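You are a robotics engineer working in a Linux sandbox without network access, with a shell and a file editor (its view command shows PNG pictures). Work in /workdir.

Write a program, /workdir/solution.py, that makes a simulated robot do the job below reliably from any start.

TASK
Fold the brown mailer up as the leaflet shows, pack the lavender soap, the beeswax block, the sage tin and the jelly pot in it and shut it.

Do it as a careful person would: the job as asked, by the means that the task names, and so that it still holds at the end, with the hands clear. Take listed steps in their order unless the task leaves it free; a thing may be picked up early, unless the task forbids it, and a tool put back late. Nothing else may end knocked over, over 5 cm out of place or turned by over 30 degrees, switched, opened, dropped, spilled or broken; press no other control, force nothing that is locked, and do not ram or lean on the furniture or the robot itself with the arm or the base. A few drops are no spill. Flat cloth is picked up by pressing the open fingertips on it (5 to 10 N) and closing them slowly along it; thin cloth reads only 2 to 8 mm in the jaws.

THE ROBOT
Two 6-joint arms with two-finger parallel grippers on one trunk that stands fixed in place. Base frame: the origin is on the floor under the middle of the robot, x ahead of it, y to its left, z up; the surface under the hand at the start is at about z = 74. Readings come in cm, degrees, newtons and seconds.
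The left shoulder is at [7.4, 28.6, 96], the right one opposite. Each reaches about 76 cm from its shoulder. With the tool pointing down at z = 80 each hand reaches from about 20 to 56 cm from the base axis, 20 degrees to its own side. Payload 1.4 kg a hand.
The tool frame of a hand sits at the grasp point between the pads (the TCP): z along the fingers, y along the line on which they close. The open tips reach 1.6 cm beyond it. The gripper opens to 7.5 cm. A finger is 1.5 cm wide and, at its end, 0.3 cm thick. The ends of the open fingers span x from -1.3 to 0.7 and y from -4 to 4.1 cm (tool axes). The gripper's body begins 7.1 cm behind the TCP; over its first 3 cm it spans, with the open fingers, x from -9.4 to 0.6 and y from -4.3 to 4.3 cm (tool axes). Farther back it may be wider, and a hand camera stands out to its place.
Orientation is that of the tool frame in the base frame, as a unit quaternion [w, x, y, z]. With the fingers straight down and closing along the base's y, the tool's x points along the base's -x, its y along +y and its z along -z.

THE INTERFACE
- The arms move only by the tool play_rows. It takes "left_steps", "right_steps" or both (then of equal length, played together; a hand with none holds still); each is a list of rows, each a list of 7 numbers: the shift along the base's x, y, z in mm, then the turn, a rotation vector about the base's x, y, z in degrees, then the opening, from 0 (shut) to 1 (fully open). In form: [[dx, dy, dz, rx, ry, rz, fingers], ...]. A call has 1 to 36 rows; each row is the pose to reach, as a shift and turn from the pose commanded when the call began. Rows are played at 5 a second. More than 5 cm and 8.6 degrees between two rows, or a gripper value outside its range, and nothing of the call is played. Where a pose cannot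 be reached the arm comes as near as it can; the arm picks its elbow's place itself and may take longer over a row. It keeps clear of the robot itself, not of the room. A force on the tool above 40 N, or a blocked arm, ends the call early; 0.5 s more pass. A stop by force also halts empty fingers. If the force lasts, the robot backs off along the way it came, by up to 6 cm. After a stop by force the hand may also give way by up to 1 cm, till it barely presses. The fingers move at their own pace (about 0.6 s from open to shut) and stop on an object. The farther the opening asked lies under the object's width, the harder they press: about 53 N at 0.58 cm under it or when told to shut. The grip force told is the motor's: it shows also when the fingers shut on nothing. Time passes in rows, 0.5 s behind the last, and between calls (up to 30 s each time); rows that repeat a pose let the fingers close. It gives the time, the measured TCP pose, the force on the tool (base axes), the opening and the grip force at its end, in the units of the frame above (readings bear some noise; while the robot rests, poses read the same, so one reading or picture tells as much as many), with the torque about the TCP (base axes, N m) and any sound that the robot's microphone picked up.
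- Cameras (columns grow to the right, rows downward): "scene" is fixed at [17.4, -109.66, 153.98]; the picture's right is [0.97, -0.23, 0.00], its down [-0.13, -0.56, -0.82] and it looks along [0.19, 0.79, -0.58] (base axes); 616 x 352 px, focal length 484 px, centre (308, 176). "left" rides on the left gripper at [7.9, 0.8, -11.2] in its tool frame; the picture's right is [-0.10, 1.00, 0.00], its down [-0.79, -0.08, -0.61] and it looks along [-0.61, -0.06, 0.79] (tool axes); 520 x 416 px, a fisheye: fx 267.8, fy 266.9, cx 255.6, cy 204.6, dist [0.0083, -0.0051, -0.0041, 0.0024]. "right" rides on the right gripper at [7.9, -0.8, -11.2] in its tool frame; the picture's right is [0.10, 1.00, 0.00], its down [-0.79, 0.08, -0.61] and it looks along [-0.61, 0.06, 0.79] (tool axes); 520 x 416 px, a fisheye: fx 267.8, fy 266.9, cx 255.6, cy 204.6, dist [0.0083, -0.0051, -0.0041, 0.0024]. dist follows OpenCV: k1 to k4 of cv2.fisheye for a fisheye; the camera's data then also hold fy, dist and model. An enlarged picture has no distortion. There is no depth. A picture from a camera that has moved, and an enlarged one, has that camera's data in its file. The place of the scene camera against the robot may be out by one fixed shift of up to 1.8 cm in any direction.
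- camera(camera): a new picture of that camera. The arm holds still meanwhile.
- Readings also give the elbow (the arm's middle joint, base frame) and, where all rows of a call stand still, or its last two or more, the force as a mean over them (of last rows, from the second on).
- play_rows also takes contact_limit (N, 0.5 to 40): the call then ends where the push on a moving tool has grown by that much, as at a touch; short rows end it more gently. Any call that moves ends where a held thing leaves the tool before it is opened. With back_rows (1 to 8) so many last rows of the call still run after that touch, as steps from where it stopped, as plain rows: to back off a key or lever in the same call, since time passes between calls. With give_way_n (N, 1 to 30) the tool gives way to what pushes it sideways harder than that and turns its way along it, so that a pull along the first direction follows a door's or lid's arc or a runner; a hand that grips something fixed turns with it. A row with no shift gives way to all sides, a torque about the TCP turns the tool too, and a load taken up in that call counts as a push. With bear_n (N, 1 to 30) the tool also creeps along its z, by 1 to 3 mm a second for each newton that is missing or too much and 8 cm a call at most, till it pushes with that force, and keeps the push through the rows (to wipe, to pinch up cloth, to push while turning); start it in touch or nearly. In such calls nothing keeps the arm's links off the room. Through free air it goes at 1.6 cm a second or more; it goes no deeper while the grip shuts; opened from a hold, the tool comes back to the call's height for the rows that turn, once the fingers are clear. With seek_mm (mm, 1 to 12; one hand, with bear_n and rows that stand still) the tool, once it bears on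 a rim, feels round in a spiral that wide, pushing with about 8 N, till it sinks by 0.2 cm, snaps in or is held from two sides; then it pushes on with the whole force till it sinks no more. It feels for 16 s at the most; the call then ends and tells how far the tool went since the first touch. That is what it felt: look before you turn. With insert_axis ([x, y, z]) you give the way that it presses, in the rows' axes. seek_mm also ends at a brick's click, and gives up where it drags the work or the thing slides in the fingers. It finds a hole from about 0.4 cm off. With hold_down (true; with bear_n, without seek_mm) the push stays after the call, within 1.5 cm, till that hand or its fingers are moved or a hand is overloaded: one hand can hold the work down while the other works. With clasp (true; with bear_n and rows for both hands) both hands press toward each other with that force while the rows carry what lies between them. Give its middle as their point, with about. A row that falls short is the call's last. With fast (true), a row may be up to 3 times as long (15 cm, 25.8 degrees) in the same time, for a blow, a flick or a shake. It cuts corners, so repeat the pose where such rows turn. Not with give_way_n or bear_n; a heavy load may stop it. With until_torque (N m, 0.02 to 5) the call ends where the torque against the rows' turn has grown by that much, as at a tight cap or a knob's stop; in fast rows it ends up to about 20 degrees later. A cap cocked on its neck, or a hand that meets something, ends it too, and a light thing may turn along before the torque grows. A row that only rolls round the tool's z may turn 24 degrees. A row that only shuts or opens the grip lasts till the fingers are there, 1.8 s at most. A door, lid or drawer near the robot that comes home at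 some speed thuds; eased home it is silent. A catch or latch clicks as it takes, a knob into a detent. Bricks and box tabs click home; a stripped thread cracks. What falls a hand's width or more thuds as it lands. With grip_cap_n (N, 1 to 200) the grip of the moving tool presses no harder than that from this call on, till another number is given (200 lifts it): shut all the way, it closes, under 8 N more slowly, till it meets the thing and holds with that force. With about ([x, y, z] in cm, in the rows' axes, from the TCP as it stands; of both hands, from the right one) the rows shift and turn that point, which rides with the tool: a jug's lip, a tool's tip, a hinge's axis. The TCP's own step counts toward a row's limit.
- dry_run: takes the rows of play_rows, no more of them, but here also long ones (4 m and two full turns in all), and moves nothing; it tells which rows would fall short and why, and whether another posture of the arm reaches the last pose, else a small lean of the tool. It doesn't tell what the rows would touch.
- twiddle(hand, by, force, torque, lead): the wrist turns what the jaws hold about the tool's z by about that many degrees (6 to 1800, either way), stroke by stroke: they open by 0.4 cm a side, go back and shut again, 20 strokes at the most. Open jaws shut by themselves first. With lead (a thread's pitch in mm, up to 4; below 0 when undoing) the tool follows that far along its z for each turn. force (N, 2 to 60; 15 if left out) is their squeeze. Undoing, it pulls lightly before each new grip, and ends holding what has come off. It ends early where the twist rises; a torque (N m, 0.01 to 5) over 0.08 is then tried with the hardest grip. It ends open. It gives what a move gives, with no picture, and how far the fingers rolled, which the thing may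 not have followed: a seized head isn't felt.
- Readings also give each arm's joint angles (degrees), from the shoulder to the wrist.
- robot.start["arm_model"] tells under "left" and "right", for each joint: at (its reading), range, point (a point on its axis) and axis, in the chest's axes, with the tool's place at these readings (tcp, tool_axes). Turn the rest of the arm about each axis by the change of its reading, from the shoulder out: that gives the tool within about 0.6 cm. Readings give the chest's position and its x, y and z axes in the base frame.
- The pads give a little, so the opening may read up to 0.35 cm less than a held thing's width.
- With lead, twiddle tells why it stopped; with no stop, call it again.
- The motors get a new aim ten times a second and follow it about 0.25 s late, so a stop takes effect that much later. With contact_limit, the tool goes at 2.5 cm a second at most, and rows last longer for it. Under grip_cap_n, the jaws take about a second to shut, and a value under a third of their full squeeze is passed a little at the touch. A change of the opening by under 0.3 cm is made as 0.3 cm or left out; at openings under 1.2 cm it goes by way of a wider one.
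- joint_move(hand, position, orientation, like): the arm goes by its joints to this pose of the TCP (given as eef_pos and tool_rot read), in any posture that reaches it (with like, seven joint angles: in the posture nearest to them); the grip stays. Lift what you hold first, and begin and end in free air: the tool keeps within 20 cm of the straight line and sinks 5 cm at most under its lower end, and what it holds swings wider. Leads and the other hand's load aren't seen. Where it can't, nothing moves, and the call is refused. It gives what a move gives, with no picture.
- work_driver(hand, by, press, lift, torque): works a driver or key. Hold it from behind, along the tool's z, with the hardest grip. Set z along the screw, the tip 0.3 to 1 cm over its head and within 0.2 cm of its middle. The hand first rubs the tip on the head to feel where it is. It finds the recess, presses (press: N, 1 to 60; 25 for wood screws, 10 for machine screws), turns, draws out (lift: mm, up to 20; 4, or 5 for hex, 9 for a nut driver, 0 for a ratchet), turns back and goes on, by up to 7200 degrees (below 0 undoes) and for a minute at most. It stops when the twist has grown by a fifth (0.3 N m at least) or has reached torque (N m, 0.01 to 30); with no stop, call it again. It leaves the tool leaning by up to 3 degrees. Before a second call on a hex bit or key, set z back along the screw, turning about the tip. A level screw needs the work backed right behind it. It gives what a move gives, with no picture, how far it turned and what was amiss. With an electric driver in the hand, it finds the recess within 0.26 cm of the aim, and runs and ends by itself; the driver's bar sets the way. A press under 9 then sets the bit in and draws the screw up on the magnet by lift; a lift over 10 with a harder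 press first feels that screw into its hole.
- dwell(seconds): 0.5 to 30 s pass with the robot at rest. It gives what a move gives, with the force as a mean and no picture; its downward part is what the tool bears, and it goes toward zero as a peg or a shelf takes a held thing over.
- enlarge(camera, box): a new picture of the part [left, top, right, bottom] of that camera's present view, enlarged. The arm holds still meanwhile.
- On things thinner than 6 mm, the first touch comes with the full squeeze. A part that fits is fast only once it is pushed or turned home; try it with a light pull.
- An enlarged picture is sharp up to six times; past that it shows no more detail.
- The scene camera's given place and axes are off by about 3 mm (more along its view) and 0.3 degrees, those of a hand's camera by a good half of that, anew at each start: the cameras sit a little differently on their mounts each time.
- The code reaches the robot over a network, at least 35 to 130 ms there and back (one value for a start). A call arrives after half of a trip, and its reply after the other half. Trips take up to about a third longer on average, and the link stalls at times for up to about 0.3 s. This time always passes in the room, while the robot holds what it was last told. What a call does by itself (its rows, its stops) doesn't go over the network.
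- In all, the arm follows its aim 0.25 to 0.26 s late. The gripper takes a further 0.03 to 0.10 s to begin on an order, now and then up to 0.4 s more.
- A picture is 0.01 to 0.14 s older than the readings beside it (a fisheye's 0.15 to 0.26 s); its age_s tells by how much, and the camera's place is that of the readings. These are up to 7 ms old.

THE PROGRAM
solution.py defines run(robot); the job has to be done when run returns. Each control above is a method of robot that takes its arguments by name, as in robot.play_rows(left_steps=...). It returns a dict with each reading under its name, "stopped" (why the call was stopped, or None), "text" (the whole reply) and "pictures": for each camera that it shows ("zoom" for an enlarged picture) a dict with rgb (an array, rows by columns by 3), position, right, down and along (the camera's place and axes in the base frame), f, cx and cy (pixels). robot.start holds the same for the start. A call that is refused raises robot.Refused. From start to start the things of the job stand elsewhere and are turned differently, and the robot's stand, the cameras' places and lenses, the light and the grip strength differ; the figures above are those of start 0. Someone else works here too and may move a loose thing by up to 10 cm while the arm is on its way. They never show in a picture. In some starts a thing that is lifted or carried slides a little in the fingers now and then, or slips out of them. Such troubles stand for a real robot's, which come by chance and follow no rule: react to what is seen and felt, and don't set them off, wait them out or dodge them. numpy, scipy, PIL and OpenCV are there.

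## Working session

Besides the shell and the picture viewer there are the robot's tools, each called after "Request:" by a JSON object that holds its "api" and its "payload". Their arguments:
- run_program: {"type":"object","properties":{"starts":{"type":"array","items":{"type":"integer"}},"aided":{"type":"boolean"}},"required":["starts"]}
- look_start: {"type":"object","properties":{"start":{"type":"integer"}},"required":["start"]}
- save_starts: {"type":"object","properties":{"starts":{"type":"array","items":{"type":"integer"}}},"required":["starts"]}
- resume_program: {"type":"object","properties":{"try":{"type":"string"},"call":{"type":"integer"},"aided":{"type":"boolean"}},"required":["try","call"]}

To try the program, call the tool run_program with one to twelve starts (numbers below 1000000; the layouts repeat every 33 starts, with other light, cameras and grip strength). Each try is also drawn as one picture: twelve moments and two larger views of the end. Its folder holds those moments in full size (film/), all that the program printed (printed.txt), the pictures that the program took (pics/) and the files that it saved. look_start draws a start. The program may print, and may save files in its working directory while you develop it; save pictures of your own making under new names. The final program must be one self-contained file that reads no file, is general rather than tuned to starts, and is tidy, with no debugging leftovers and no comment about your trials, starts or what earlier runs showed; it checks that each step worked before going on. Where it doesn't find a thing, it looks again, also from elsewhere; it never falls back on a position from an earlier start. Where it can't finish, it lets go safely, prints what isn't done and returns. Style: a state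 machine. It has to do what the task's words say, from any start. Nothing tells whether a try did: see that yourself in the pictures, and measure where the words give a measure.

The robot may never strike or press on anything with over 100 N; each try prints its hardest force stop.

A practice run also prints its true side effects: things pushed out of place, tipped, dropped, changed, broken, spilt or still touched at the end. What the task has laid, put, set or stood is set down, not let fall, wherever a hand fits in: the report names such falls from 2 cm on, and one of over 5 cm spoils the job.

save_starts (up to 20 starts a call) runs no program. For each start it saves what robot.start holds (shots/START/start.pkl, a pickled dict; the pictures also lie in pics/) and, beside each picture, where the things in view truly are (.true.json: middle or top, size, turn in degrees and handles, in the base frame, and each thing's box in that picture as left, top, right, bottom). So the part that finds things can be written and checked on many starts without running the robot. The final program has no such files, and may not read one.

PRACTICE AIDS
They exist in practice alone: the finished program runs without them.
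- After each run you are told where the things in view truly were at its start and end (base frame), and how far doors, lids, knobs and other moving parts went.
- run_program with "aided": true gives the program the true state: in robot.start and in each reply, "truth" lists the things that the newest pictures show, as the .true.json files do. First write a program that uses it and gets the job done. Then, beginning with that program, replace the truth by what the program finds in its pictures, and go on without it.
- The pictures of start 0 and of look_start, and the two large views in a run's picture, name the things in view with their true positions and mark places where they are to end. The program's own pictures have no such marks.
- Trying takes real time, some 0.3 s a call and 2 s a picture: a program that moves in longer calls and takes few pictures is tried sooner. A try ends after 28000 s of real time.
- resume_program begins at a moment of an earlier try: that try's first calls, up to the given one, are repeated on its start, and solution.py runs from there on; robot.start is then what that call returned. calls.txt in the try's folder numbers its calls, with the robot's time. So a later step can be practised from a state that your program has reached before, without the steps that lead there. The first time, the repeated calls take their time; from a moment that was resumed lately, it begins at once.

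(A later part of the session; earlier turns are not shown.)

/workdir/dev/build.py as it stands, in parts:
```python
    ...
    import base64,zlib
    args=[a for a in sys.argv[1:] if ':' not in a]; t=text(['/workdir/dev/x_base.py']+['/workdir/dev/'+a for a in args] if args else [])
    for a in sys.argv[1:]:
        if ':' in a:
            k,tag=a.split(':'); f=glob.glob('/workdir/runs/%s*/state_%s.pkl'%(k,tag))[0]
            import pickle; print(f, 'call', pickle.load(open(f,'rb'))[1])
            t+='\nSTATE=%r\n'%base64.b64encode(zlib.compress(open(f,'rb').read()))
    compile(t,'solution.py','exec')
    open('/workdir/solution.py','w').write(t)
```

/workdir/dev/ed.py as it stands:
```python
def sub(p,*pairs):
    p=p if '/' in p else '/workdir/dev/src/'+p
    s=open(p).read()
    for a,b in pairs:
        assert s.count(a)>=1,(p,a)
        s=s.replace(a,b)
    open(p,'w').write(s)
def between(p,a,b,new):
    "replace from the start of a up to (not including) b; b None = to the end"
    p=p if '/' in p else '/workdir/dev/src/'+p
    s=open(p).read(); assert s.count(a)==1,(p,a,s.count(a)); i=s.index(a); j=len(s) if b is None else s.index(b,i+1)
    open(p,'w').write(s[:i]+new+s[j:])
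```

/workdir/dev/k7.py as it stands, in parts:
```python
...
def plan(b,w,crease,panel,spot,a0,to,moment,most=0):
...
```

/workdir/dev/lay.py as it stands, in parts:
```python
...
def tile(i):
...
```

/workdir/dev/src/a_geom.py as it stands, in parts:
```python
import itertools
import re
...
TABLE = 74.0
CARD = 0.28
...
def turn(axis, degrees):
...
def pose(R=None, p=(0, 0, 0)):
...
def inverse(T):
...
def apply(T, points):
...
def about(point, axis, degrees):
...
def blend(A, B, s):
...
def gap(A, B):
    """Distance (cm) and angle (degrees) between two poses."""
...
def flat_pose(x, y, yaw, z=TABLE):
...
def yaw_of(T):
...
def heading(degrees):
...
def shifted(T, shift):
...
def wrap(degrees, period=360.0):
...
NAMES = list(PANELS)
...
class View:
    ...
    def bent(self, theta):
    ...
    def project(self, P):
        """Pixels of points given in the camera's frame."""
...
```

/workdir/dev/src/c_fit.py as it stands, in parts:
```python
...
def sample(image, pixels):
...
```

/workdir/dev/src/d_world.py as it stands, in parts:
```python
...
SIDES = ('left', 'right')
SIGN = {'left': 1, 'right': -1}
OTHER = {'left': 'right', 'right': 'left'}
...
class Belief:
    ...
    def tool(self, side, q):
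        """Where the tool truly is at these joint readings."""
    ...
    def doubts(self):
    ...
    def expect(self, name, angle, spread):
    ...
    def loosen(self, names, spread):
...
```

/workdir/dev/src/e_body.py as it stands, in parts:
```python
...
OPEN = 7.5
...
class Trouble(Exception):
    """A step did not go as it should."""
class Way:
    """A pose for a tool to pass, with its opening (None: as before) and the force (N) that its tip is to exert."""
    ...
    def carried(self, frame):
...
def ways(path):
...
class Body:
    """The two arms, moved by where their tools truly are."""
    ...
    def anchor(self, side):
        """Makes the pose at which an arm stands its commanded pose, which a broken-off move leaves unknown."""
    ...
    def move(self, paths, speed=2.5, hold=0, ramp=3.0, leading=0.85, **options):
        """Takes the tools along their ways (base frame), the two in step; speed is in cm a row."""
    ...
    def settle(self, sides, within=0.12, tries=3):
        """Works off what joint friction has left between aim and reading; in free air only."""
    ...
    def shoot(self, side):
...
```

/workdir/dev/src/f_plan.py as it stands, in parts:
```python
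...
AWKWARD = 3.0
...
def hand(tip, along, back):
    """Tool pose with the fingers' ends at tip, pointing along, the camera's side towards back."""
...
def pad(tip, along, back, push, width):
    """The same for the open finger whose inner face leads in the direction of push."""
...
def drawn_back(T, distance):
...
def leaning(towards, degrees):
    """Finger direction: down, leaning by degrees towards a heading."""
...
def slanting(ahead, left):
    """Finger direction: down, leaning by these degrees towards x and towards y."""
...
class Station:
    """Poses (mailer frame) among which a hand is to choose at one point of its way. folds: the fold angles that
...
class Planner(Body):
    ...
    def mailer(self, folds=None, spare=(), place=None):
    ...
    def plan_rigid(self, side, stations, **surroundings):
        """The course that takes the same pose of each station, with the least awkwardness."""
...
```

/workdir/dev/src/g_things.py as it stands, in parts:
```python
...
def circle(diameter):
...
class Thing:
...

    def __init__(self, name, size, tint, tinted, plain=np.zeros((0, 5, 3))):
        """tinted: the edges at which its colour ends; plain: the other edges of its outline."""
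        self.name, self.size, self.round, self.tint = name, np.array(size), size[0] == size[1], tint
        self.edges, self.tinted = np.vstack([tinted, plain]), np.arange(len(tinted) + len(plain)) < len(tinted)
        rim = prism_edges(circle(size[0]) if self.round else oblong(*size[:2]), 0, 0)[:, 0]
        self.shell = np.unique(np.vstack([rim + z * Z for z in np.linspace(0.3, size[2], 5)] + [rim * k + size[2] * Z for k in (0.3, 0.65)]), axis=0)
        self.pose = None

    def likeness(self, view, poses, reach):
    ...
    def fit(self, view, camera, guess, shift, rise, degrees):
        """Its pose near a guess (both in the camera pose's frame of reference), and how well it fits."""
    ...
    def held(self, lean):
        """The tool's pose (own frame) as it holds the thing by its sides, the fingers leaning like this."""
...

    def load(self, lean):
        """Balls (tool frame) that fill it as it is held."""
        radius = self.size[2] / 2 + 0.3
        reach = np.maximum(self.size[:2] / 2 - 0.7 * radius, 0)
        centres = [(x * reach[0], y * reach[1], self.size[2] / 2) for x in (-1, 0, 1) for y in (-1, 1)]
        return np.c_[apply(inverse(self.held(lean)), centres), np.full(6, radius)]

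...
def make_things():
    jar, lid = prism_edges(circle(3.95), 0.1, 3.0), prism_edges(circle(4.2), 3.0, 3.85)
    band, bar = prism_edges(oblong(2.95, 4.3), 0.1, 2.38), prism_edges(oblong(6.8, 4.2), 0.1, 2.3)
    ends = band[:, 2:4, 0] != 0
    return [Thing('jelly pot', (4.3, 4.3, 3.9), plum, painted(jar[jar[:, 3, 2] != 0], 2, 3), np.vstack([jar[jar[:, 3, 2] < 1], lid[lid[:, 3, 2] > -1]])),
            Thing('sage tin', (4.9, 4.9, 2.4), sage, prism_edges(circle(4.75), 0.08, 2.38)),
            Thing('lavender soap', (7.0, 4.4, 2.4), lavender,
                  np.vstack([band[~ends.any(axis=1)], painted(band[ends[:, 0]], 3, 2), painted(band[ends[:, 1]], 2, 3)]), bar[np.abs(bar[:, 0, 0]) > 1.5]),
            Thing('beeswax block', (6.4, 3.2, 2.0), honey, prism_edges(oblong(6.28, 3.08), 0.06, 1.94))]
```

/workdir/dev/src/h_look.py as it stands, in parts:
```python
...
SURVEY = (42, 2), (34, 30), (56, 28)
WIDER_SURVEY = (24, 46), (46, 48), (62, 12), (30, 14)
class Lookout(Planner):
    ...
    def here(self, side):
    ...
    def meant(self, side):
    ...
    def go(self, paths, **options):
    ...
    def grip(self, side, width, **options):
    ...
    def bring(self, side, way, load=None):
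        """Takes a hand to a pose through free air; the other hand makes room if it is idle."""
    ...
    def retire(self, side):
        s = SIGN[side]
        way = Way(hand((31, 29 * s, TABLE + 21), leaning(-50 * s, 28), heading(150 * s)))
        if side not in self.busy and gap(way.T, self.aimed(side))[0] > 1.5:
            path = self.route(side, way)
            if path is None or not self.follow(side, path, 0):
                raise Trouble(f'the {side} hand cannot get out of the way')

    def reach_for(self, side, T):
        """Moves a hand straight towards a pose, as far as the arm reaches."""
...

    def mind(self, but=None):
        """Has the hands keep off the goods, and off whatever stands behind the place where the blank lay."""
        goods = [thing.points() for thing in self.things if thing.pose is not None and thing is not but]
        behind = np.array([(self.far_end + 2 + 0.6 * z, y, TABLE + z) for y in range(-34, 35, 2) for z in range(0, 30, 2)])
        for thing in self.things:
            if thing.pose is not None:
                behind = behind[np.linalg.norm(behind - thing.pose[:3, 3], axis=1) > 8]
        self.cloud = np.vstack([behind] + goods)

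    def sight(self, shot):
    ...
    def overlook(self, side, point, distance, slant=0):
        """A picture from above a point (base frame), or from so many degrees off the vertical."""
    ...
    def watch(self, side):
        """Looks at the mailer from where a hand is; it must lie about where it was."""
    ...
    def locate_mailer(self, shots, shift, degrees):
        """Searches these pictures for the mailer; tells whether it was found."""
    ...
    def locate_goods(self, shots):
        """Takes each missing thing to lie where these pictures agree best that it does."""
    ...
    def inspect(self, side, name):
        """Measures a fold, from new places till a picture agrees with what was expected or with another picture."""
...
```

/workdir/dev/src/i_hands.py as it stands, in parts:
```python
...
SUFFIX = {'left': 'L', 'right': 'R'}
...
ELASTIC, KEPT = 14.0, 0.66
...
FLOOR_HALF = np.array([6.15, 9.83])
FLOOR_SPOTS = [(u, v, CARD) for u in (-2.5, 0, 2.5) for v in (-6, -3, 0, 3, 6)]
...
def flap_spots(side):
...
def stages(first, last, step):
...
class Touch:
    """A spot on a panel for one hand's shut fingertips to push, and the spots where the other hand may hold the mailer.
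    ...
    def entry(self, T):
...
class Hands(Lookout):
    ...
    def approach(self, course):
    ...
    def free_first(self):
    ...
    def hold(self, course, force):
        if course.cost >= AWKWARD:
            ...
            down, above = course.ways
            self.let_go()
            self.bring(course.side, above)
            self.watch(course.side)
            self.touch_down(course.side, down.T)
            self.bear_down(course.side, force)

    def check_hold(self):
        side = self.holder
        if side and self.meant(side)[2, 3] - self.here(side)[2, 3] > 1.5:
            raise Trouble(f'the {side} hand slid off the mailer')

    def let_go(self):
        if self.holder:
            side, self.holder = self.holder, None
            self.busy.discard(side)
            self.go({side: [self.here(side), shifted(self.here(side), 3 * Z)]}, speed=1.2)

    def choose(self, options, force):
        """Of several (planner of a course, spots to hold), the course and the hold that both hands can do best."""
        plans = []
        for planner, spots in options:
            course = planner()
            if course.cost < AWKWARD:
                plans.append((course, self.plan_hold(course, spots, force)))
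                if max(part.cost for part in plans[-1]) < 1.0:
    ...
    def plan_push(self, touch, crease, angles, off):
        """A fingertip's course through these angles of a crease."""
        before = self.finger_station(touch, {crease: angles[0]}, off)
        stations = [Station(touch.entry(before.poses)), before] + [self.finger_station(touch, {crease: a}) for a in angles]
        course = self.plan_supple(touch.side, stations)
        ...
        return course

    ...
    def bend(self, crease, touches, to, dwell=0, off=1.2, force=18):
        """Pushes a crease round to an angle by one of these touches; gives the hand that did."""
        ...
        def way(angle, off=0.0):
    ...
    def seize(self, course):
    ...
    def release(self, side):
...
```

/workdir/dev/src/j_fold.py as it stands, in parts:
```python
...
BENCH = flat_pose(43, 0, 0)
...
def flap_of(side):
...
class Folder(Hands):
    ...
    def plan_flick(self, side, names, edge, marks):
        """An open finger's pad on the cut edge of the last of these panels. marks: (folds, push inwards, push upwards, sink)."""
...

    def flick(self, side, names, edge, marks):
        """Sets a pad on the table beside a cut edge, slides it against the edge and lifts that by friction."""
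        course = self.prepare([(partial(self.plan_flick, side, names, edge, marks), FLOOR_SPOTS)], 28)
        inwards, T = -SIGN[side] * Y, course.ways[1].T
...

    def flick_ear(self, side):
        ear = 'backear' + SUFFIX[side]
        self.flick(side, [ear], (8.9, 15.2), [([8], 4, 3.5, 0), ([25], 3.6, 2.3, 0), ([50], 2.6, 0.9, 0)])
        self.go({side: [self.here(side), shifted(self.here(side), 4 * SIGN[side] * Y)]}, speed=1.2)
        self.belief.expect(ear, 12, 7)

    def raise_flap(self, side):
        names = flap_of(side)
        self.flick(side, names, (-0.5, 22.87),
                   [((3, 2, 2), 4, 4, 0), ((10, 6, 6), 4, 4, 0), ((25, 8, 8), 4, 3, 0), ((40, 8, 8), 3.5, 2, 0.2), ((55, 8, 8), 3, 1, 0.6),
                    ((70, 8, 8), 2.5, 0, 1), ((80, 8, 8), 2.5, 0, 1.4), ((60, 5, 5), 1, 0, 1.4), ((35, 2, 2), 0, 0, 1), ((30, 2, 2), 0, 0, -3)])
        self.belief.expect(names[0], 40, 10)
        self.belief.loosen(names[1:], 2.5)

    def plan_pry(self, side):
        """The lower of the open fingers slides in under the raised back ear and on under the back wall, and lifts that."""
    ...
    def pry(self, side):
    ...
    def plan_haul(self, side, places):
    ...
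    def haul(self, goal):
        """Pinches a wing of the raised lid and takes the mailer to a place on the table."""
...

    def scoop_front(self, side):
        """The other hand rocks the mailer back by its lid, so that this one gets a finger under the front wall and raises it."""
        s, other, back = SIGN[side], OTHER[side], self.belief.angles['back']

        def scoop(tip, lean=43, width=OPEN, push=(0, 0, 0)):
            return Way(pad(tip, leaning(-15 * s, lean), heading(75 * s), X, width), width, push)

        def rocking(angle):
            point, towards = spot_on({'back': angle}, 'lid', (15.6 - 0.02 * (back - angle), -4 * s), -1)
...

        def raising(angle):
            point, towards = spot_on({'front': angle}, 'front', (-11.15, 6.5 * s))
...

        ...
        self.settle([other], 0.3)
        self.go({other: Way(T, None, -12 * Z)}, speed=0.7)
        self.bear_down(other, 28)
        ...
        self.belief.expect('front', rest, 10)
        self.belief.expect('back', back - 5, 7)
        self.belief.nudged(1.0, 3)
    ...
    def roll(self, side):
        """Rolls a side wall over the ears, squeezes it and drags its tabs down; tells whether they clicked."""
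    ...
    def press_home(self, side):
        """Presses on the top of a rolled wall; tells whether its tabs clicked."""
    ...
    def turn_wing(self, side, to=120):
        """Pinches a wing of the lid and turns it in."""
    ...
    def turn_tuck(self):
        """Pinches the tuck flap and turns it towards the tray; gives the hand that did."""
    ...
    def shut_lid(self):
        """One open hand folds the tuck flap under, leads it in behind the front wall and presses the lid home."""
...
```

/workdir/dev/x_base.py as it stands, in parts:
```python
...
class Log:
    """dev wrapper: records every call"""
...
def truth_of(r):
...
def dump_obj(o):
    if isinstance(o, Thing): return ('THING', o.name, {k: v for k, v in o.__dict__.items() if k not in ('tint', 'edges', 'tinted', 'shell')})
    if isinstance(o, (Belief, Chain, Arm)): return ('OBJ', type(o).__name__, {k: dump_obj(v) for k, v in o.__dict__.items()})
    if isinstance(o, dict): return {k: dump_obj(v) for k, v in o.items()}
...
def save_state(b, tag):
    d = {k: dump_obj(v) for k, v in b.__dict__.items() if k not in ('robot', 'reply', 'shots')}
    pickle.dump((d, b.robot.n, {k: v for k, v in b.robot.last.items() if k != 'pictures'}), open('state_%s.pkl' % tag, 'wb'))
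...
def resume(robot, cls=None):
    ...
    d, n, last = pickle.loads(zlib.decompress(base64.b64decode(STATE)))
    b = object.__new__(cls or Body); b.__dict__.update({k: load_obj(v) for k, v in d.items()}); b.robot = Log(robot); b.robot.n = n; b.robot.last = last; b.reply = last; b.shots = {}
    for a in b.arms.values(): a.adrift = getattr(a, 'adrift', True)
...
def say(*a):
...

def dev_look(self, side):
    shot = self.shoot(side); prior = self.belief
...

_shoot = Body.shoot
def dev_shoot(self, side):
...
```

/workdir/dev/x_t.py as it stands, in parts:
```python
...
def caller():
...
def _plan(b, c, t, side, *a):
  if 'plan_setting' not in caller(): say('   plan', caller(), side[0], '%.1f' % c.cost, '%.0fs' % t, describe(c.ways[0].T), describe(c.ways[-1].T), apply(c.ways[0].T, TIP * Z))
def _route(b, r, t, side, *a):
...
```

```bash
cd /workdir/dev && python3 - <<'E'
from ed import *
between('j_fold.py','    def scoop_front(','        def raising(','''    def scoop_front(self, side):
        """The other hand lifts the mailer by a wing and lowers its front wall on a finger of this one, which then raises it."""
        s, other, box = SIGN[side], OTHER[side], self.belief.box

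        def scoop(tip, lean=43, width=OPEN, push=(0, 0, 0)):
            return Way(pad(tip, leaning(-15 * s, lean), heading(75 * s), X, width), width, push)

''')
between('j_fold.py','''        self.let_go()
        self.bring(side, scoop((-14.2''','''        self.go({other: Way(T, None, -12''','''        self.let_go()
        self.bring(side, scoop((-15.5, 6.5 * s, 3.5), 40))
        self.settle([side])
        self.watch(side)
        self.go({side: scoop((-15, 6.5 * s, 1.5), 40)}, speed=1.0)
        self.busy.add(side)
        tilt = np.clip(self.belief.angles['back'] - 77, 0, 12)
        low = about((FLOOR_HALF[0], 0, 0), Y, tilt)
        high = shifted(low, (5.2 + 18.5 * np.sin(np.radians(15 - tilt))) * Z)
        course = self.plan_haul(other, [box @ high, box @ low])
        self.approach(course)
        self.seize(course)
        T = self.here(other)
        self.go({other: high @ T}, speed=1.0)
        self.go({side: scoop((-9.2, 6.5 * s, 1.5))}, speed=0.8)
        self.settle([side], 0.2, 2)
        self.go({other: low @ T}, speed=0.8)
        self.release(other)
        self.belief.expect('front', 45, 10)
        T = hand((0.8, -3.8 * s, CARD + 0.25), slanting(3, 21 * s), heading(-110 * s))
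        self.bring(other, Way(shifted(T, 4 * Z), 0))
        self.settle([other], 0.3)
        self.go({other: T}, speed=0.7)
''')
sub('j_fold.py',("self.belief.expect('back', back - 5, 7)","self.belief.loosen(['back', course.panel], 7)"),
("""    def flick_ear(self, side):
        ear = 'backear' + SUFFIX[side]
        self.flick(side, [ear], (8.9, 15.2), [([8], 4, 3.5, 0), ([25], 3.6, 2.3, 0), ([50], 2.6, 0.9, 0)])
""","""    def plan_ear_flick(self, side):
        return self.plan_flick(side, ['backear' + SUFFIX[side]], (8.9, 15.2), [([8], 4, 3.5, 0), ([25], 3.6, 2.3, 0), ([50], 2.6, 0.9, 0)])

    def plan_flap_flick(self, side):
        return self.plan_flick(side, flap_of(side), (-0.5, 22.87), [
            ((3, 2, 2), 4, 4, 0), ((10, 6, 6), 4, 4, 0), ((25, 8, 8), 4, 3, 0), ((40, 8, 8), 3.5, 2, 0.2), ((55, 8, 8), 3, 1, 0.6),
            ((70, 8, 8), 2.5, 0, 1), ((80, 8, 8), 2.5, 0, 1.4), ((60, 5, 5), 1, 0, 1.4), ((35, 2, 2), 0, 0, 1), ((30, 2, 2), 0, 0, -3)])

    def flick_ear(self, side):
        self.flick(side, self.plan_ear_flick)
"""),("self.belief.expect(ear, 12, 7)","self.belief.expect('backear' + SUFFIX[side], 12, 7)"),
("def flick(self, side, names, edge, marks):","def flick(self, side, planner):"),("partial(self.plan_flick, side, names, edge, marks)","partial(planner, side)"))
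between('j_fold.py',"        self.flick(side, names, (-0.5, 22.87),","        self.belief.expect(names[0], 40","        self.flick(side, self.plan_flap_flick)\n")
sub('i_hands.py',("[Station(touch.entry(before.poses)), before]","[Station(touch.entry(before.poses), folds=before.folds), before]"))
sub('g_things.py',("""    def load(self, lean):""","""    def load(self, held):"""),("inverse(self.held(lean)), centres","inverse(held), centres"),
("def __init__(self, name, size, tint, tinted, plain","def __init__(self, name, size, least, tint, tinted, plain"),
('"""tinted: the edges','"""least: the score below which a picture does not show it; tinted: the edges'),
("        self.pose = None\n","        self.least, self.pose = least, None\n"),
("3.9), plum","3.9), 0.45, plum"),("2.4), sage","2.4), 0.25, sage"),("2.4), lavender","2.4), 0.25, lavender"),("2.0), honey","2.0), 0.35, honey"))
E
cat > src/k_pack.py <<'E'


# ---------------------------------------------------------------- carrying the goods

SLOTS = {'jelly pot': (3.3, 5.2), 'sage tin': (-1.9, 5.0), 'lavender soap': (0.4, -5.3), 'beeswax block': (0.4, -0.2)}


def slot_of(thing):
    return flat_pose(*SLOTS[thing.name], 0, CARD)


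class Packer(Folder):
    """Takes the goods up and sets them down."""

    def __init__(self, robot):
        super().__init__(robot)
        self.carrier = self.carried = self.held = None

    def plan_setting(self, side, thing, held, places, width, heights):
        """How a hand is to stand at a thing that lies at one of these places, and above it."""
        settings, dislike = thing.settings()
        poses = (np.array(places)[:, None] @ settings @ held).reshape(-1, 4, 4)
        return self.plan_rigid(side, [Station(poses, width, dislike=np.tile(dislike, len(places)))]
                               + [Station(shifted(poses, z * Z), width) for z in heights])

    def plan_take(self, side, thing, lean):
        return self.plan_setting(side, thing, thing.held(lean), [inverse(self.belief.box) @ thing.pose], min(thing.size[1] + 2.6, OPEN), (4,))

    def plan_put(self, side, thing, held, places):
        return self.plan_setting(side, thing, held, places, thing.size[1] + 0.7, (3.5, 7.2) if places[0][2, 3] > CARD / 2 else (2.3,))

    def plan_carry(self, thing, places):
        """The hand and the lean of its fingers with which a thing gets to one of these places best."""
        best = AWKWARD, None, None
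        for side in sorted(SIDES, key=lambda side: -SIGN[side] * thing.pose[1, 3]):
            for lean in (25, 35, 15, 45, 0):
                take = self.plan_take(side, thing, lean).cost
                if take < best[0] > 0.7:
                    put = self.plan_put(side, thing, thing.held(lean), places).cost
                    best = min(best, (max(take, put) + 0.3 * min(take, put), side, lean), key=lambda plan: plan[0])
        return best[1:]

    def spot(self, side, thing, shift, degrees):
        """Fits a thing to a picture from close by; gives the motion from where it was thought to be."""
        before = thing.pose
        found, score = thing.fit(*self.sight(self.shoot(side)), before, shift, 0.5, degrees)
        if score < thing.least:
            thing.pose = None
            raise Trouble(f'the {thing.name} is not where it was')
        thing.pose = pose(turn(Z, wrap(yaw_of(found) - yaw_of(before), 180)) @ before[:3, :3], found[:3, 3])
        return thing.pose @ inverse(before)

    def take_up(self, thing, places):
        self.let_go()
        self.mind(but=thing)
        side, lean = self.plan_carry(thing, places)
        if side is None:
            raise Trouble(f'no hand can carry the {thing.name}')
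        self.retire(OTHER[side])
        for shift, degrees in ((1.6, 60), (0.8, 15), (0.8, 15)):
            self.mind(but=thing)
            course = self.plan_take(side, thing, lean)
            self.mind()
            if course.cost >= AWKWARD:
                raise Trouble(f'the {side} hand finds no room at the {thing.name}')
            self.bring(side, course.ways[1])
            self.settle([side])
            planned = self.belief.box @ course.ways[0].T
            down = self.spot(side, thing, shift, degrees) @ planned
            if np.less(gap(planned, down), (1.0, 8)).all():
                break
        self.move({side: [shifted(down, 3.5 * Z), down]}, speed=1.2)
        self.settle([side], 0.2, 2)
        self.busy.add(side)
        self.grip(side, 0, grip_cap_n=25)
        self.carrier, self.carried = side, thing
        self.held = thing.held(np.degrees(np.arctan2(-down[2, 0], -down[2, 2])))
        self.check_grip()
        self.move({side: shifted(down, 2.3 * Z)}, speed=1.0)
        self.check_grip()
        self.mind(but=thing)
        self.fit_held(self.shoot(side))

    def check_grip(self):
        thing = self.carried
        if abs(self.arms[self.carrier].width + 0.2 - thing.size[1]) > 0.55:
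            self.carrier = self.carried = thing.pose = None
            raise Trouble(f'the {thing.name} is not in the fingers')

    def fit_held(self, shot):
        found, score = self.carried.fit(shot['view'], shot['mount'], inverse(self.held), 0.4, 0.3, 2)
        if score > self.carried.least:
            found[1, 3] = 0
            self.held = inverse(found)

    def set_down(self, places):
        side, thing = self.carrier, self.carried
        self.mind(but=thing)
        course = self.plan_put(side, thing, self.held, places)
        if course.cost >= AWKWARD:
            raise Trouble(f'the {side} hand finds no room to set the {thing.name} down')
        setting, rise = course.ways[0].T @ inverse(self.held), course.ways[-1].T[2, 3] - course.ways[0].T[2, 3]
        self.bring(side, Way(course.ways[-1].T), load=thing.load(self.held))
        self.settle([side])
        self.check_grip()
        self.fit_held(self.watch(side) if rise > 5 else self.shoot(side))
        down = setting @ self.held
        self.go({side: [shifted(down, rise * Z), shifted(down, 1.2 * Z)]}, speed=1.2)
        self.settle([side], tries=2)
        self.go({side: shifted(down, -(0.3 if rise > 5 else 0.7) * Z)}, speed=0.5)
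        self.check_grip()
        self.grip(side, course.ways[0].grip if rise > 5 else thing.size[1] + 2)
        place = self.tool(side) @ inverse(self.held)
        thing.pose = flat_pose(*place[:2, 3], yaw_of(place), TABLE + places[0][2, 3])
        self.carrier = self.carried = None
        self.go({side: shifted(down, max(rise, 4) * Z)}, speed=1.2, grip_cap_n=200)
        self.busy.discard(side)
        self.mind()
E
cat > src/l_job.py <<'E'


# ---------------------------------------------------------------- the job

TRIES = dict(survey=4, clear=12, back_wall=14, place=5, front_wall=9, ears=12, side_walls=22, wings=10, pack=16, tuck=4, shut=4)


def beyond(point, low, high):
    """How far a point lies outside a rectangle."""
    return np.linalg.norm(point[:2] - np.clip(point[:2], low, high))


def wing_touch(side, holds):
    return Touch(side, 'wing' + SUFFIX[side], (16.5, 10.3 * SIGN[side]), holds, sidelong=True)


def wall_touch(wall, side, holds):
    if wall == 'back':
        return Touch(side, 'lid', (16.4, 8 * SIGN[side]), holds, sidelong=True)
    return Touch(side, 'front', (-10.35, (5.5 if holds is FLOOR_SPOTS else -3) * SIGN[side]), holds)


class Job(Packer):
    """The states of the job. Each does one step towards its goal, measures what came of it and names the next state."""

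    def __init__(self, robot):
        super().__init__(robot)
        self.overview, self.prier, self.locked = [], None, set()
        self.extra = dict.fromkeys(NAMES, 0.0)
        self.nudges = set()

    def look_round(self, points):
        return [self.overlook(side, (x, y * SIGN[side], TABLE), 36) for x, y in points for side in SIDES]

    def find_goods(self):
        for points in (SURVEY, WIDER_SURVEY):
            if any(thing.pose is None for thing in self.things):
                self.let_go()
                self.locate_goods(self.look_round(points))
                self.mind()
        missing = [thing.name for thing in self.things if thing.pose is None]
        if missing:
            raise Trouble('not found: ' + ', '.join(missing))

    def gauge(self, side, name):
        """Measures a fold that was just bent."""
        self.watch(side)
        angle = self.inspect(side, name)
        self.most[name] = ELASTIC + angle / KEPT if angle > 3 else 0.0

    def crease(self, name, touches, to, dwell, **options):
        """Folds a crease far over so that it stays, each time a little farther."""
        side = self.bend(name, touches, to + self.extra[name], dwell, **options)
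        self.extra[name] = min(self.extra[name] + 6, 12)
        return side

    def survey(self):
        shots = self.look_round(SURVEY)
        if not self.locate_mailer(shots[:2], 20, 180) and not self.locate_mailer(shots + self.look_round(WIDER_SURVEY), 20, 180):
            raise Trouble('not found: the mailer')
        self.far_end = self.mailer()[:, 0].max()
        self.overview = shots
        self.locate_goods(shots)
        self.mind()
        self.find_goods()
        return 'clear'

    def prying_cost(self, side, things):
        self.mind(only=things)
        cost = max(self.plan_ear_flick(side).cost, self.plan_pry(side).cost,
                   self.plan_push(wing_touch(side, []), 'back', stages(16, 140, 30), 1.9).cost)
        self.mind()
        return cost

    def crowding(self, place):
        """Whether a thing at this place would be in the way of the mailer, or of the hands at the bench."""
        swept = [apply(inverse(blend(self.belief.box, BENCH, s)), place) for s in np.linspace(0, 1, 8)]
        room = [beyond(point, -half, half) for point in swept for half in np.array([(12.5, 15.3), (6.3, 23.2)])]
        return min(room + [beyond(swept[-1], (-2, -25), (5, 25)), beyond(swept[-1], (-16, -18), (13, 18))]) < 5

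    def parking_places(self, thing):
        """Places (mailer frame) on the bare table that are out of the way."""
        s, places = np.sign(thing.pose[1, 3] - self.belief.box[1, 3]), []
        others = [other.pose[:3, 3] for other in self.things if other is not thing and other.pose is not None] + [0 * Z]
        for place in np.array([(x, y * s, TABLE) for x in range(27, 61, 3) for y in range(30, 55, 3)]):
            ring = place + np.vstack([circle(5), circle(12)])
            bare = np.max([sample(view.bare, view.project(apply(inverse(camera), ring))[None])[0] for view, camera in map(self.sight, self.overview)], axis=0)
            near = apply(inverse(self.belief.box), place) * (1, SIGN[self.prier], 1)
            if bare.mean() > 0.9 and cdist([place], others).min() > 9.5 and not self.crowding(place) and beyond(near, (4, 10), (27, 29)) > 4:
                places.append(place)
        if not places:
            raise Trouble(f'there is no free place for the {thing.name}')
        places.sort(key=lambda place: np.hypot(place[0] - 42, place[1] - 33 * s) + 0.3 * np.linalg.norm(place - thing.pose[:3, 3]))
        return [inverse(self.belief.box) @ flat_pose(x, y, np.degrees(np.arctan2(y - 30 * s, x - 6))) for x, y, _ in places[:2]]

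    def in_the_way(self, side):
        free = self.prying_cost(side, [])
        return free, [thing for thing in self.things if self.crowding(thing.pose[:3, 3]) or self.prying_cost(side, [thing]) > free + 0.3]

    def clear(self):
        """Sets aside the goods that lie where the mailer or the hands must go."""
        if not self.carried:
            self.find_goods()
            plans = {side: self.in_the_way(side) for side in ([self.prier] if self.prier else SIDES)}
            self.prier = min(plans, key=lambda side: plans[side][0] + 0.25 * len(plans[side][1]))
            if not plans[self.prier][1]:
                return 'back_wall'
            thing = max(plans[self.prier][1], key=lambda thing: abs(thing.pose[1, 3]))
            self.take_up(thing, self.parking_places(thing))
        self.set_down(self.parking_places(self.carried))
        return 'clear'

    def back_wall(self):
        side, back = self.prier, self.belief.angles['back']
        ear = 'backear' + SUFFIX[side]
        if back < 9 and self.belief.angles[ear] < 6:
            self.flick_ear(side)
            self.gauge(side, ear)
            return 'back_wall'
        if back < 9:
            self.pry(side)
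        elif back < 30:
            self.bend('back', [wing_touch(side, FLOOR_SPOTS)], 80, 5, off=1.9, force=28)
        elif back < 79:
            touch = wing_touch if back < 60 else partial(wall_touch, 'back')
            self.crease('back', [touch(side, flap_spots(OTHER[side]))], 148, 25, off=1.9, force=28)
        else:
            return 'place'
        self.belief.loosen([ear, 'wing' + SUFFIX[side]], 6)
        self.belief.loosen(['lid'], 2)
        self.gauge(side, 'back')
        return 'back_wall'

    def place(self):
        if np.less(gap(self.belief.box, BENCH), (2.0, 5)).all():
            return 'front_wall'
        side = self.haul(BENCH)
        self.watch(side)
        self.inspect(side, 'back')
        return 'place'

    def front_wall(self):
        front = self.belief.angles['front']
        if front < 30:
            side = OTHER[self.prier]
            self.scoop_front(side)
        elif front < 81:
            side = self.crease('front', [wall_touch('front', side, flap_spots(OTHER[side])) for side in self.free_first()], 148, 25, force=28)
        else:
            return 'ears'
        self.gauge(side, 'front')
        return 'front_wall'

    def ears(self):
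        for side, (wall, u) in itertools.product(self.free_first(), (('front', -8.2), ('back', 8.2))):
            ear = wall + 'ear' + SUFFIX[side]
            if self.belief.angles[ear] < 76:
                self.crease(ear, [Touch(side, ear, (u, 13.5 * SIGN[side]), FLOOR_SPOTS)], 148, 15, force=24)
                self.belief.loosen([wall], 6)
                self.gauge(side, ear)
                return 'ears'
        return 'side_walls'

    def side_walls(self):
        sides = [side for side in self.free_first() if side not in self.locked]
        if not sides:
            return 'wings'
        angles = self.belief.angles
        side = max(sides, key=lambda side: angles['outer' + SUFFIX[side]] > 22)
        outer, wing = 'outer' + SUFFIX[side], 'wing' + SUFFIX[side]
        slack = [wall for wall in ('front', 'back') if angles[wall] < 84 and wall not in self.nudges]
        if angles[wing] > 13:
            self.gauge(self.bend(wing, [Touch(hand, wing, (18.6, 12.8 * SIGN[side]), FLOOR_SPOTS) for hand in (side, OTHER[side])], -28), wing)
        elif slack:
            self.nudges.add(slack[0])
            self.inspect(self.bend(slack[0], [wall_touch(slack[0], hand, FLOOR_SPOTS) for hand in (side, OTHER[side])], 98), slack[0])
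        elif angles[outer] < 22:
            self.raise_flap(side)
            self.gauge(side, outer)
        else:
            self.nudges.clear()
            if self.roll(side) | self.press_home(side):
                self.locked.add(side)
            else:
                self.belief.loosen(flap_of(side), 30)
                self.inspect(side, outer)
        return 'side_walls'

    def wings(self):
        for side in self.free_first():
            wing = 'wing' + SUFFIX[side]
            if self.belief.angles[wing] < 40:
                self.turn_wing(side)
            elif self.belief.angles[wing] < 80:
                side = self.crease(wing, [Touch(hand, wing, (18.6, 12.8 * SIGN[side]), FLOOR_SPOTS) for hand in (side, OTHER[side])], 150, 15)
            else:
                continue
            self.belief.loosen(['lid'], 3)
            self.gauge(side, wing)
            return 'wings'
        return 'pack'

    def packed(self, thing):
        return thing.pose is not None and np.linalg.norm(apply(inverse(self.belief.box), thing.pose[:3, 3])[:2] - SLOTS[thing.name]) < 2.0

    def pack(self):
        if not self.carried:
            self.find_goods()
            loose = [thing for thing in self.things if not self.packed(thing)]
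            if not loose:
                return 'tuck'
            self.take_up(loose[0], [slot_of(loose[0])])
        self.set_down([slot_of(self.carried)])
        return 'pack'

    def tuck(self):
        if self.belief.angles['tuck'] > 35:
            return 'shut'
        self.gauge(self.turn_tuck(), 'tuck')
        return 'tuck'

    def shut(self):
        self.inspect(self.shut_lid(), 'lid')
        return 'done'

    def loosen_hands(self):
        """Stops pushing, lets go of the mailer and draws both hands clear; what is carried stays in the fingers."""
        self.holder = None
        for side in sorted(SIDES, key=lambda side: -self.arms[side].push[2]):
            if side != self.carrier:
                self.anchor(side)
                if side in self.busy:
                    self.grip(side, min(self.arms[side].width + 1.5, OPEN), grip_cap_n=200)
                self.reach_for(side, shifted(drawn_back(self.meant(side), 5), Z))
        self.busy &= {self.carrier}
        for side in SIDES:
            self.retire(side)

    def recover(self):
        if self.carried:
            self.check_grip()
        self.loosen_hands()
        if self.overview:
            self.belief.loosen([name for name, angle in self.belief.angles.items() if abs(angle) > 5], 6)
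            shots = [self.overlook(side, self.belief.box[:3, 3], 36, 25) for side in SIDES if side != self.carrier]
            if not self.locate_mailer(shots, 10, 30) and not self.locate_mailer(shots, 20, 180):
                raise Trouble('not found: the mailer')

    def work(self):
        state, tries, upsets = 'survey', dict.fromkeys(TRIES, 0), 0
        while state != 'done' and tries[state] < TRIES[state] and upsets < 5:
            try:
                if upsets:
                    self.recover()
                tries[state], upsets = tries[state] + 1, 0
                state = getattr(self, state)()
            except (Trouble, self.robot.Refused) as trouble:
                print(f'{state}: {trouble}')
                upsets += 1
        with contextlib.suppress(Trouble, self.robot.Refused):
            self.loosen_hands()
        if state != 'done':
            print('Not done:', ', '.join(list(TRIES)[list(TRIES).index(state):]))


def run(robot):
    Job(robot).work()
E
python3 - <<'E'
from ed import *
sub('a_geom.py',("import itertools","import contextlib\nimport itertools"))
sub('h_look.py',("def mind(self, but=None):","def mind(self, but=None, only=None):"),
("for thing in self.things if thing.pose is not None and thing is not but]","for thing in (self.things if only is None else only) if thing.pose is not None and thing is not but]"),
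("hand((31, 29 * s, TABLE + 21)","hand((31, 32 * s, TABLE + 22)"))
between('/workdir/dev/x_base.py','def dev_look(','_shoot = Body.shoot','''def brief(*a):
    say(*a)
    with open('brief.txt', 'a') as f: print(*a, file=f)
_digest = Body.digest
def dev_digest(self, shot):
    prior = self.belief; share = _digest(self, shot)
    m, a = truth_of(self.robot.last); B = self.belief
    say('   #%d look %s %s' % (self.robot.n, shot['side'][0], share and round(share, 2)), B.box[:2, 3], '%.1f' % yaw_of(B.box), ' '.join('%s %.0f~%.0f(%s)' % (k, v, B.doubts[k], '%.0f' % a[k] if k in a else '?') for k, v in B.angles.items() if prior.doubts[k] > 2.6 or abs(v - a.get(k, v)) > 5))
    return share
Body.digest = dev_digest

''')
sub('/workdir/dev/x_base.py',("if k not in ('robot', 'reply', 'shots')}","if k not in ('robot', 'reply', 'overview')}"),("b.shots = {}","b.overview = [None]"),
("    if isinstance(o, (Belief, Chain, Arm))","    if isinstance(o, View): return ('OBJ', 'View', {k: v for k, v in o.__dict__.items() if k in ('height', 'width', 'f', 'centre', 'dist', 'read_pose')})\n    if isinstance(o, (Belief, Chain, Arm))"))
sub('/workdir/dev/x_t.py',("if 'plan_setting' not in caller():","if not re.search('plan_setting|overlook|prying', '<'.join(f.function for f in inspect.stack(0)[2:7])):"))
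E
cat > x_r.py <<'E'
import traceback
SHORT = lambda k: k.replace('frontear', 'fe').replace('backear', 'be').replace('outer', 'o').replace('inner', 'i').replace('wing', 'w').replace('top', 't')
TRUE, TOLD = {}, {}
_add = Log.add
def add(s, name, kw, r):
    _add(s, name, kw, r)
    for t in r.get('truth', []): TRUE[t['name']] = t
Log.add = add
def summary(b):
    m, a = truth_of({'truth': list(TRUE.values())}); out = []; B = b.belief
    if m:
        p = (*m['centre'][:2], wrap(m['yaw'] + 90), m['tilt'])
        if np.abs(np.subtract(p, TOLD.get('box', (0,) * 4)) * (1, 1, .3, .3)).max() > .8: TOLD['box'] = p; out.append('BOX %.1f %.1f %d' % p[:3] + (' t%d' % p[3]) * (p[3] > 1))
        e = np.r_[B.box[:2, 3] - p[:2], wrap(yaw_of(B.box) - p[2])]
        if np.abs(e * (1, 1, .4)).max() > 1.5: out.append('boxerr%s' % e)
    for k, v in B.angles.items():
        t = a.get(k, v)
        if abs(t - TOLD.get(k, 0)) > 4 or abs(t - v) > 5: TOLD[k] = t; out.append('%s %d' % (SHORT(k), round(t)) + ('(b%d)' % round(v)) * int(abs(t - v) > 3))
    for g in b.things:
        t = TRUE.get(g.name); k = g.name.split()[1]
        if t and g.pose is not None:
            e = np.r_[g.pose[:2, 3] - t['centre'][:2], 0 if g.round else wrap(yaw_of(g.pose) - t['yaw'], 180) / 10]; p = (*t['centre'], t['tilt'] / 10, *e)
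            if np.abs(np.subtract(p, TOLD.setdefault(k, (*p[:4], 0, 0, 0)))).max() > 2:
                TOLD[k] = p; c = apply(inverse(flat_pose(*m['centre'][:2], m['yaw'] + 90)), t['centre']) if m else np.zeros(3) + 99
                out.append('%s %s' % (k.upper(), 'in%s' % c if abs(c[:2]).max() < 10 else np.array(t['centre'])) + (' t%d' % t['tilt']) * (t['tilt'] > 2) + (' err%s' % e) * int(np.abs(e).max() > 1.5))
    return re.sub(r' +', ' ', ' '.join(out)).replace('[ ', '[').replace(' ]', ']')
DID = []
def noted(name):
    f = getattr(Job, name)
    def w(self, *a, **k):
        DID.append(name + ''.join(':' + (x[0] if x in SIDES else SHORT(x)) for x in a[:1] if isinstance(x, str))); r = f(self, *a, **k)
        if isinstance(r, bool): DID[-1] += '=%d' % r
        return r
    setattr(Job, name, w)
for _n in 'flick_ear pry bend haul scoop_front raise_flap roll press_home turn_wing turn_tuck shut_lid'.split(): noted(_n)
class Stop(Exception): pass
STOP = globals().get('STOP')
def staged(name):
    f = getattr(Job, name)
    def w(self):
        if name != 'recover':
            self.state = name; save_state(self, str(self.robot.n))
            if name == STOP: raise Stop()
        n = self.robot.n; DID.clear()
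        try: r = f(self)
        except Exception as e:
            brief('#%d %s' % (n, name), *DID, '!! #%d' % self.robot.n, type(e).__name__[:3], str(e)[:110], '@', '<'.join([x.name for x in traceback.extract_tb(e.__traceback__) if x.name != 'w'][:0:-1]), '|', summary(self)); raise
        if self.robot.n > n: brief('#%d %s' % (n, name), *DID, '|', summary(self))
        return r
    setattr(Job, name, w)
for _n in list(TRIES) + ['recover']: staged(_n)
def run(robot):
    t = time.time()
    if 'STATE' in globals():
        b = resume(robot, Job); first = b.state; b.survey = lambda: first
        for x in b.robot.last.get('truth', []): TRUE[x['name']] = x
        summary(b)
    else: b = Job(Log(robot))
    try: b.work()
    except Stop: pass
    brief('END #%d cpu %.0f real %.0f' % (b.robot.n, time.process_time(), time.time() - t))
E
python3 - <<'E'
from ed import *
sub('/workdir/dev/x_base.py',("('robot', 'reply', 'overview')","('robot', 'reply', 'overview', 'survey')"))
sub('/workdir/dev/build.py',("if ':' not in a]","if ':' not in a and '=' not in a]"),("    compile(t,","    for a in sys.argv[1:]:\n        if '=' in a: t+='\\n%s=%r\\n'%tuple(a.split('='))\n    compile(t,"))
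E
cat > b.sh <<'E'
#!/bin/bash
# brief of the newest (or given) run: b.sh [run] [tail]
n=${1:-$(ls /workdir/runs | sed 's/_.*//' | sort -n | tail -1)}
for d in $(ls -d /workdir/runs/${n}_* | sort -V); do echo "== ${d##*/}"; cat $d/brief.txt 2>/dev/null | tail -n ${2:-60} | cut -c1-260; grep -A12 Traceback $d/printed.txt | tail -n 6; done
E
cat > s.sh <<'E'
#!/bin/bash
# detailed trace: s.sh run start from to
awk -v a=$3 -v b=$4 '{ if (match($0,/#[0-9]+/)) n=substr($0,RSTART+1,RLENGTH-1)+0; if (n>=a && n<=b && $1!="STATE") print }' /workdir/runs/$(printf %03d $((10#$1)))_start$2/say.txt | cut -c1-${5:-200} | head -70
E
chmod +x b.sh s.sh; python3 build.py x_t.py x_r.py STOP=place
```

```text
(no output)
```

Request:
{"api": "run_program", "payload": {"starts": [0,4], "aided": true}}

```text
start 0: the program ran to its end; ended at 942 s after 330 calls; force stops 0; side effects: none; picture: runs/074_start0/film.png
truly, at the start (base frame, cm): brown mailer middle [39.7, -10.4, 74.1], turned -72.0 degrees; lavender soap middle [47.9, -37.4, 75.2], turned 47.0 degrees; brown mailer inside top [40.1, -10.3, 74.3], turned -72.0 degrees; beeswax block middle [28.8, 24.1, 75.0], turned 102.0 degrees; sage tin middle [47.7, 27.4, 75.2], turned 30.0 degrees; jelly pot middle [33.1, -30.0, 75.9], turned -141.0 degrees; brown mailer right front ear middle [34.7, -24.9, 74.1], turned to -0.0 degrees (shut 90.0, open 0.0); brown mailer front wall middle [30.9, -13.2, 74.1], turned to 0.0 degrees (shut 90.0, open 0.0); brown mailer left front ear middle [27.3, -1.5, 74.1], turned to -0.0 degrees (shut 90.0, open 0.0); brown mailer left inner wall middle [33.7, 8.5, 74.1], turned to 0.0 degrees (shut 90.0, open 0.0); brown mailer left wall top middle [34.7, 5.3,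 74.1], turned to 0.0 degrees (shut 90.0, open 0.0); brown mailer right outer wall middle [43.6, -22.8, 74.1], turned to 0.0 degrees (shut 90.0, open 0.0); brown mailer left outer wall middle [35.8, 2.0, 74.1], turned to 0.0 degrees (shut 90.0, open 0.0); brown mailer right wall top middle [44.7, -26.2, 74.1], turned to 0.0 degrees (shut 90.0, open 0.0); brown mailer right inner wall middle [45.7, -29.4, 74.1], turned to 0.0 degrees (shut 90.0, open 0.0); brown mailer right back ear middle [52.1, -19.3, 74.1], turned to 0.0 degrees (shut 90.0, open 0.0)
truly, at the end (base frame, cm): brown mailer middle [39.8, -10.7, 74.2], turned -72.0 degrees; lavender soap middle [43.7, -38.9, 75.2], turned -13.0 degrees; brown mailer inside top [40.2, -10.6, 74.3], turned -72.0 degrees; beeswax block middle [28.8, 24.1, 75.0], turned 102.0 degrees; sage tin middle [44.8, 32.9, 75.2], turned 109.0 degrees; jelly pot middle [32.0, -35.7, 75.9], turned -153.0 degrees; brown mailer right front ear middle [35.0, -25.2, 74.2], turned to 1.3 degrees (shut 90.0, open 0.0); brown mailer right wall top middle [45.0, -26.4, 74.2], turned to 0.7 degrees (shut 90.0, open 0.0); brown mailer right inner wall middle [46.1, -29.6, 74.2], turned to 0.0 degrees (shut 90.0, open 0.0); brown mailer right outer wall middle [43.9, -23.1, 74.1], turned to -0.0 degrees (shut 90.0, open 0.0); brown mailer front wall middle [31.0, -13.6, 74.2], turned to 0.0 degrees (shut 90.0, open 0.0); brown mailer right back ear middle [51.4, -19.8, 76.4], turned to 1.4 degrees (shut 90.0, open 0.0); brown mailer right lid wing middle [57.1, -16.6, 83.3], turned to 1.1 degrees (shut 90.0, open 0.0); brown mailer left inner wall middle [33.6, 8.2, 74.2], turned to 0.4 degrees (shut 90.0, open 0.0); brown mailer back wall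 middle [47.7, -8.1, 76.5], turned to 46.8 degrees (shut 90.0, open 0.0); brown mailer left wall top middle [34.6, 4.9, 74.2], turned to 0.4 degrees (shut 90.0, open 0.0)
truly, parts that move: brown mailer right front ear turns from 90 (shut) to 0 (open) degrees: -0 at the start, -0 to 1.4 on the way, 1.3 at the end; brown mailer front wall turns from 90 (shut) to 0 (open) degrees: 0 at the start, 0 to 0 on the way, 0 at the end; brown mailer left front ear turns from 90 (shut) to 0 (open) degrees: -0 at the start, -0 to -0 on the way, -0 at the end; brown mailer left inner wall turns from 90 (shut) to 0 (open) degrees: 0 at the start, 0 to 0.7 on the way, 0.4 at the end; brown mailer left wall top turns from 90 (shut) to 0 (open) degrees: 0 at the start, 0 to 0.9 on the way, 0.4 at the end; brown mailer right outer wall turns from 90 (shut) to 0 (open) degrees: 0 at the start, 0 to 2.5 on the way, -0 at the end; brown mailer left outer wall turns from 90 (shut) to 0 (open) degrees: 0 at the start, -0.5 to 0.6 on the way, -0 at the end; brown mailer right wall top turns from 90 (shut) to 0 (open) degrees: 0 at the start, 0 to 0.7 on the way, 0.7 at the end
Not done: back_wall, place, front_wall, ears, side_walls, wings, pack, tuck, shut

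start 4: the program ran to its end; ended at 474 s after 250 calls; force stops 0; side effects: none; picture: runs/074_start4/film.png
truly, at the start (base frame, cm): brown mailer middle [36.3, 2.7, 74.1], turned -119.0 degrees; lavender soap middle [51.8, -26.1, 75.2], turned -149.0 degrees; brown mailer inside top [36.6, 2.5, 74.3], turned -119.0 degrees; beeswax block middle [57.2, 25.9, 75.0], turned 178.0 degrees; sage tin middle [36.0, 27.5, 75.2], turned 27.0 degrees; jelly pot middle [40.6, -36.4, 75.9], turned 4.0 degrees; brown mailer right back ear middle [38.4, -12.4, 74.1], turned to 0.0 degrees (shut 90.0, open 0.0); brown mailer right wall top middle [28.3, -11.7, 74.1], turned to 0.0 degrees (shut 90.0, open 0.0); brown mailer right inner wall middle [26.7, -14.7, 74.1], turned to 0.0 degrees (shut 90.0, open 0.0); brown mailer right outer wall middle [30.0, -8.7, 74.1], turned to 0.0 degrees (shut 90.0, open 0.0); brown mailer right lid wing middle [47.2, -15.9, 74.1], turned to 0.0 degrees (shut 90.0, open 0.0); brown mailer back wall middle [44.5, -1.8, 74.1], turned to -0.0 degrees (shut 90.0, open 0.0); brown mailer right front ear middle [22.4, -3.6, 74.1], turned to -0.0 degrees (shut 90.0, open 0.0); brown mailer lid middle [52.5, -6.2, 74.1], turned to -0.0 degrees (shut 90.0, open 0.0); brown mailer front wall middle [28.2, 7.2, 74.1], turned to 0.0 degrees (shut 90.0, open 0.0); brown mailer tuck flap middle [60.1, -10.4, 74.1], turned to -0.0 degrees (shut 90.0, open 0.0)
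truly, at the end (base frame, cm): brown mailer middle [36.3, 3.3, 74.2], turned -120.0 degrees; lavender soap middle [53.4, -30.7, 75.2], turned -179.0 degrees; brown mailer inside top [36.6, 3.1, 74.3], turned -120.0 degrees; beeswax block middle [57.2, 25.9, 75.0], turned 178.0 degrees; sage tin middle [41.6, 32.6, 75.2], turned -88.0 degrees; jelly pot middle [40.6, -36.4, 75.9], turned 4.0 degrees; brown mailer left front ear middle [34.4, 18.5, 74.2], turned to 1.3 degrees (shut 90.0, open 0.0); brown mailer right lid wing middle [43.7, -13.6, 83.0], turned to 20.5 degrees (shut 90.0, open 0.0); brown mailer left inner wall middle [46.2, 20.5, 74.2], turned to 0.1 degrees (shut 90.0, open 0.0); brown mailer right inner wall middle [26.4, -14.0, 74.3], turned to 1.3 degrees (shut 90.0, open 0.0); brown mailer left wall top middle [44.5, 17.6, 74.2], turned to 0.4 degrees (shut 90.0, open 0.0); brown mailer right back ear middle [37.0, -11.0, 76.9], turned to 21.2 degrees (shut 90.0, open 0.0); brown mailer left outer wall middle [42.8, 14.5, 74.1], turned to -0.0 degrees (shut 90.0, open 0.0); brown mailer right wall top middle [28.1, -11.0, 74.2], turned to 1.2 degrees (shut 90.0, open 0.0); brown mailer front wall middle [28.3, 7.9, 74.2], turned to 0.1 degrees (shut 90.0, open 0.0); brown mailer right outer wall middle [29.8, -8.0, 74.2], turned to 0.0 degrees (shut 90.0, open 0.0)
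truly, parts that move: brown mailer right back ear turns from 90 (shut) to 0 (open) degrees: 0 at the start, 0 to 47.9 on the way, 21.2 at the end; brown mailer right wall top turns from 90 (shut) to 0 (open) degrees: 0 at the start, 0 to 1.2 on the way, 1.2 at the end; brown mailer right inner wall turns from 90 (shut) to 0 (open) degrees: 0 at the start, 0 to 1.3 on the way, 1.3 at the end; brown mailer right outer wall turns from 90 (shut) to 0 (open) degrees: 0 at the start, -0.1 to 0.1 on the way, 0 at the end; brown mailer right lid wing turns from 90 (shut) to 0 (open) degrees: 0 at the start, -9.9 to 20.5 on the way, 20.5 at the end; brown mailer back wall turns from 90 (shut) to 0 (open) degrees: -0 at the start, -0.1 to 79.2 on the way, 41.7 at the end; brown mailer right front ear turns from 90 (shut) to 0 (open) degrees: -0 at the start, -0 to -0 on the way, 0 at the end; brown mailer lid turns from 90 (shut) to 0 (open) degrees: -0 at the start, -9.3 to 3.3 on the way, 0 at the end
back_wall: the hands find no room
back_wall: the hands find no room
back_wall: the hands find no room
back_wall: the hands find no room
back_wall: the hands find no room
back_wall: the hands find no room
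back_wall: the hands find no room
back_wall: the hands find no room
back_wall: the hands find no room
Not done: back_wall, place, front_wall, ears, side_walls, wings, pack, tuck, shut
```

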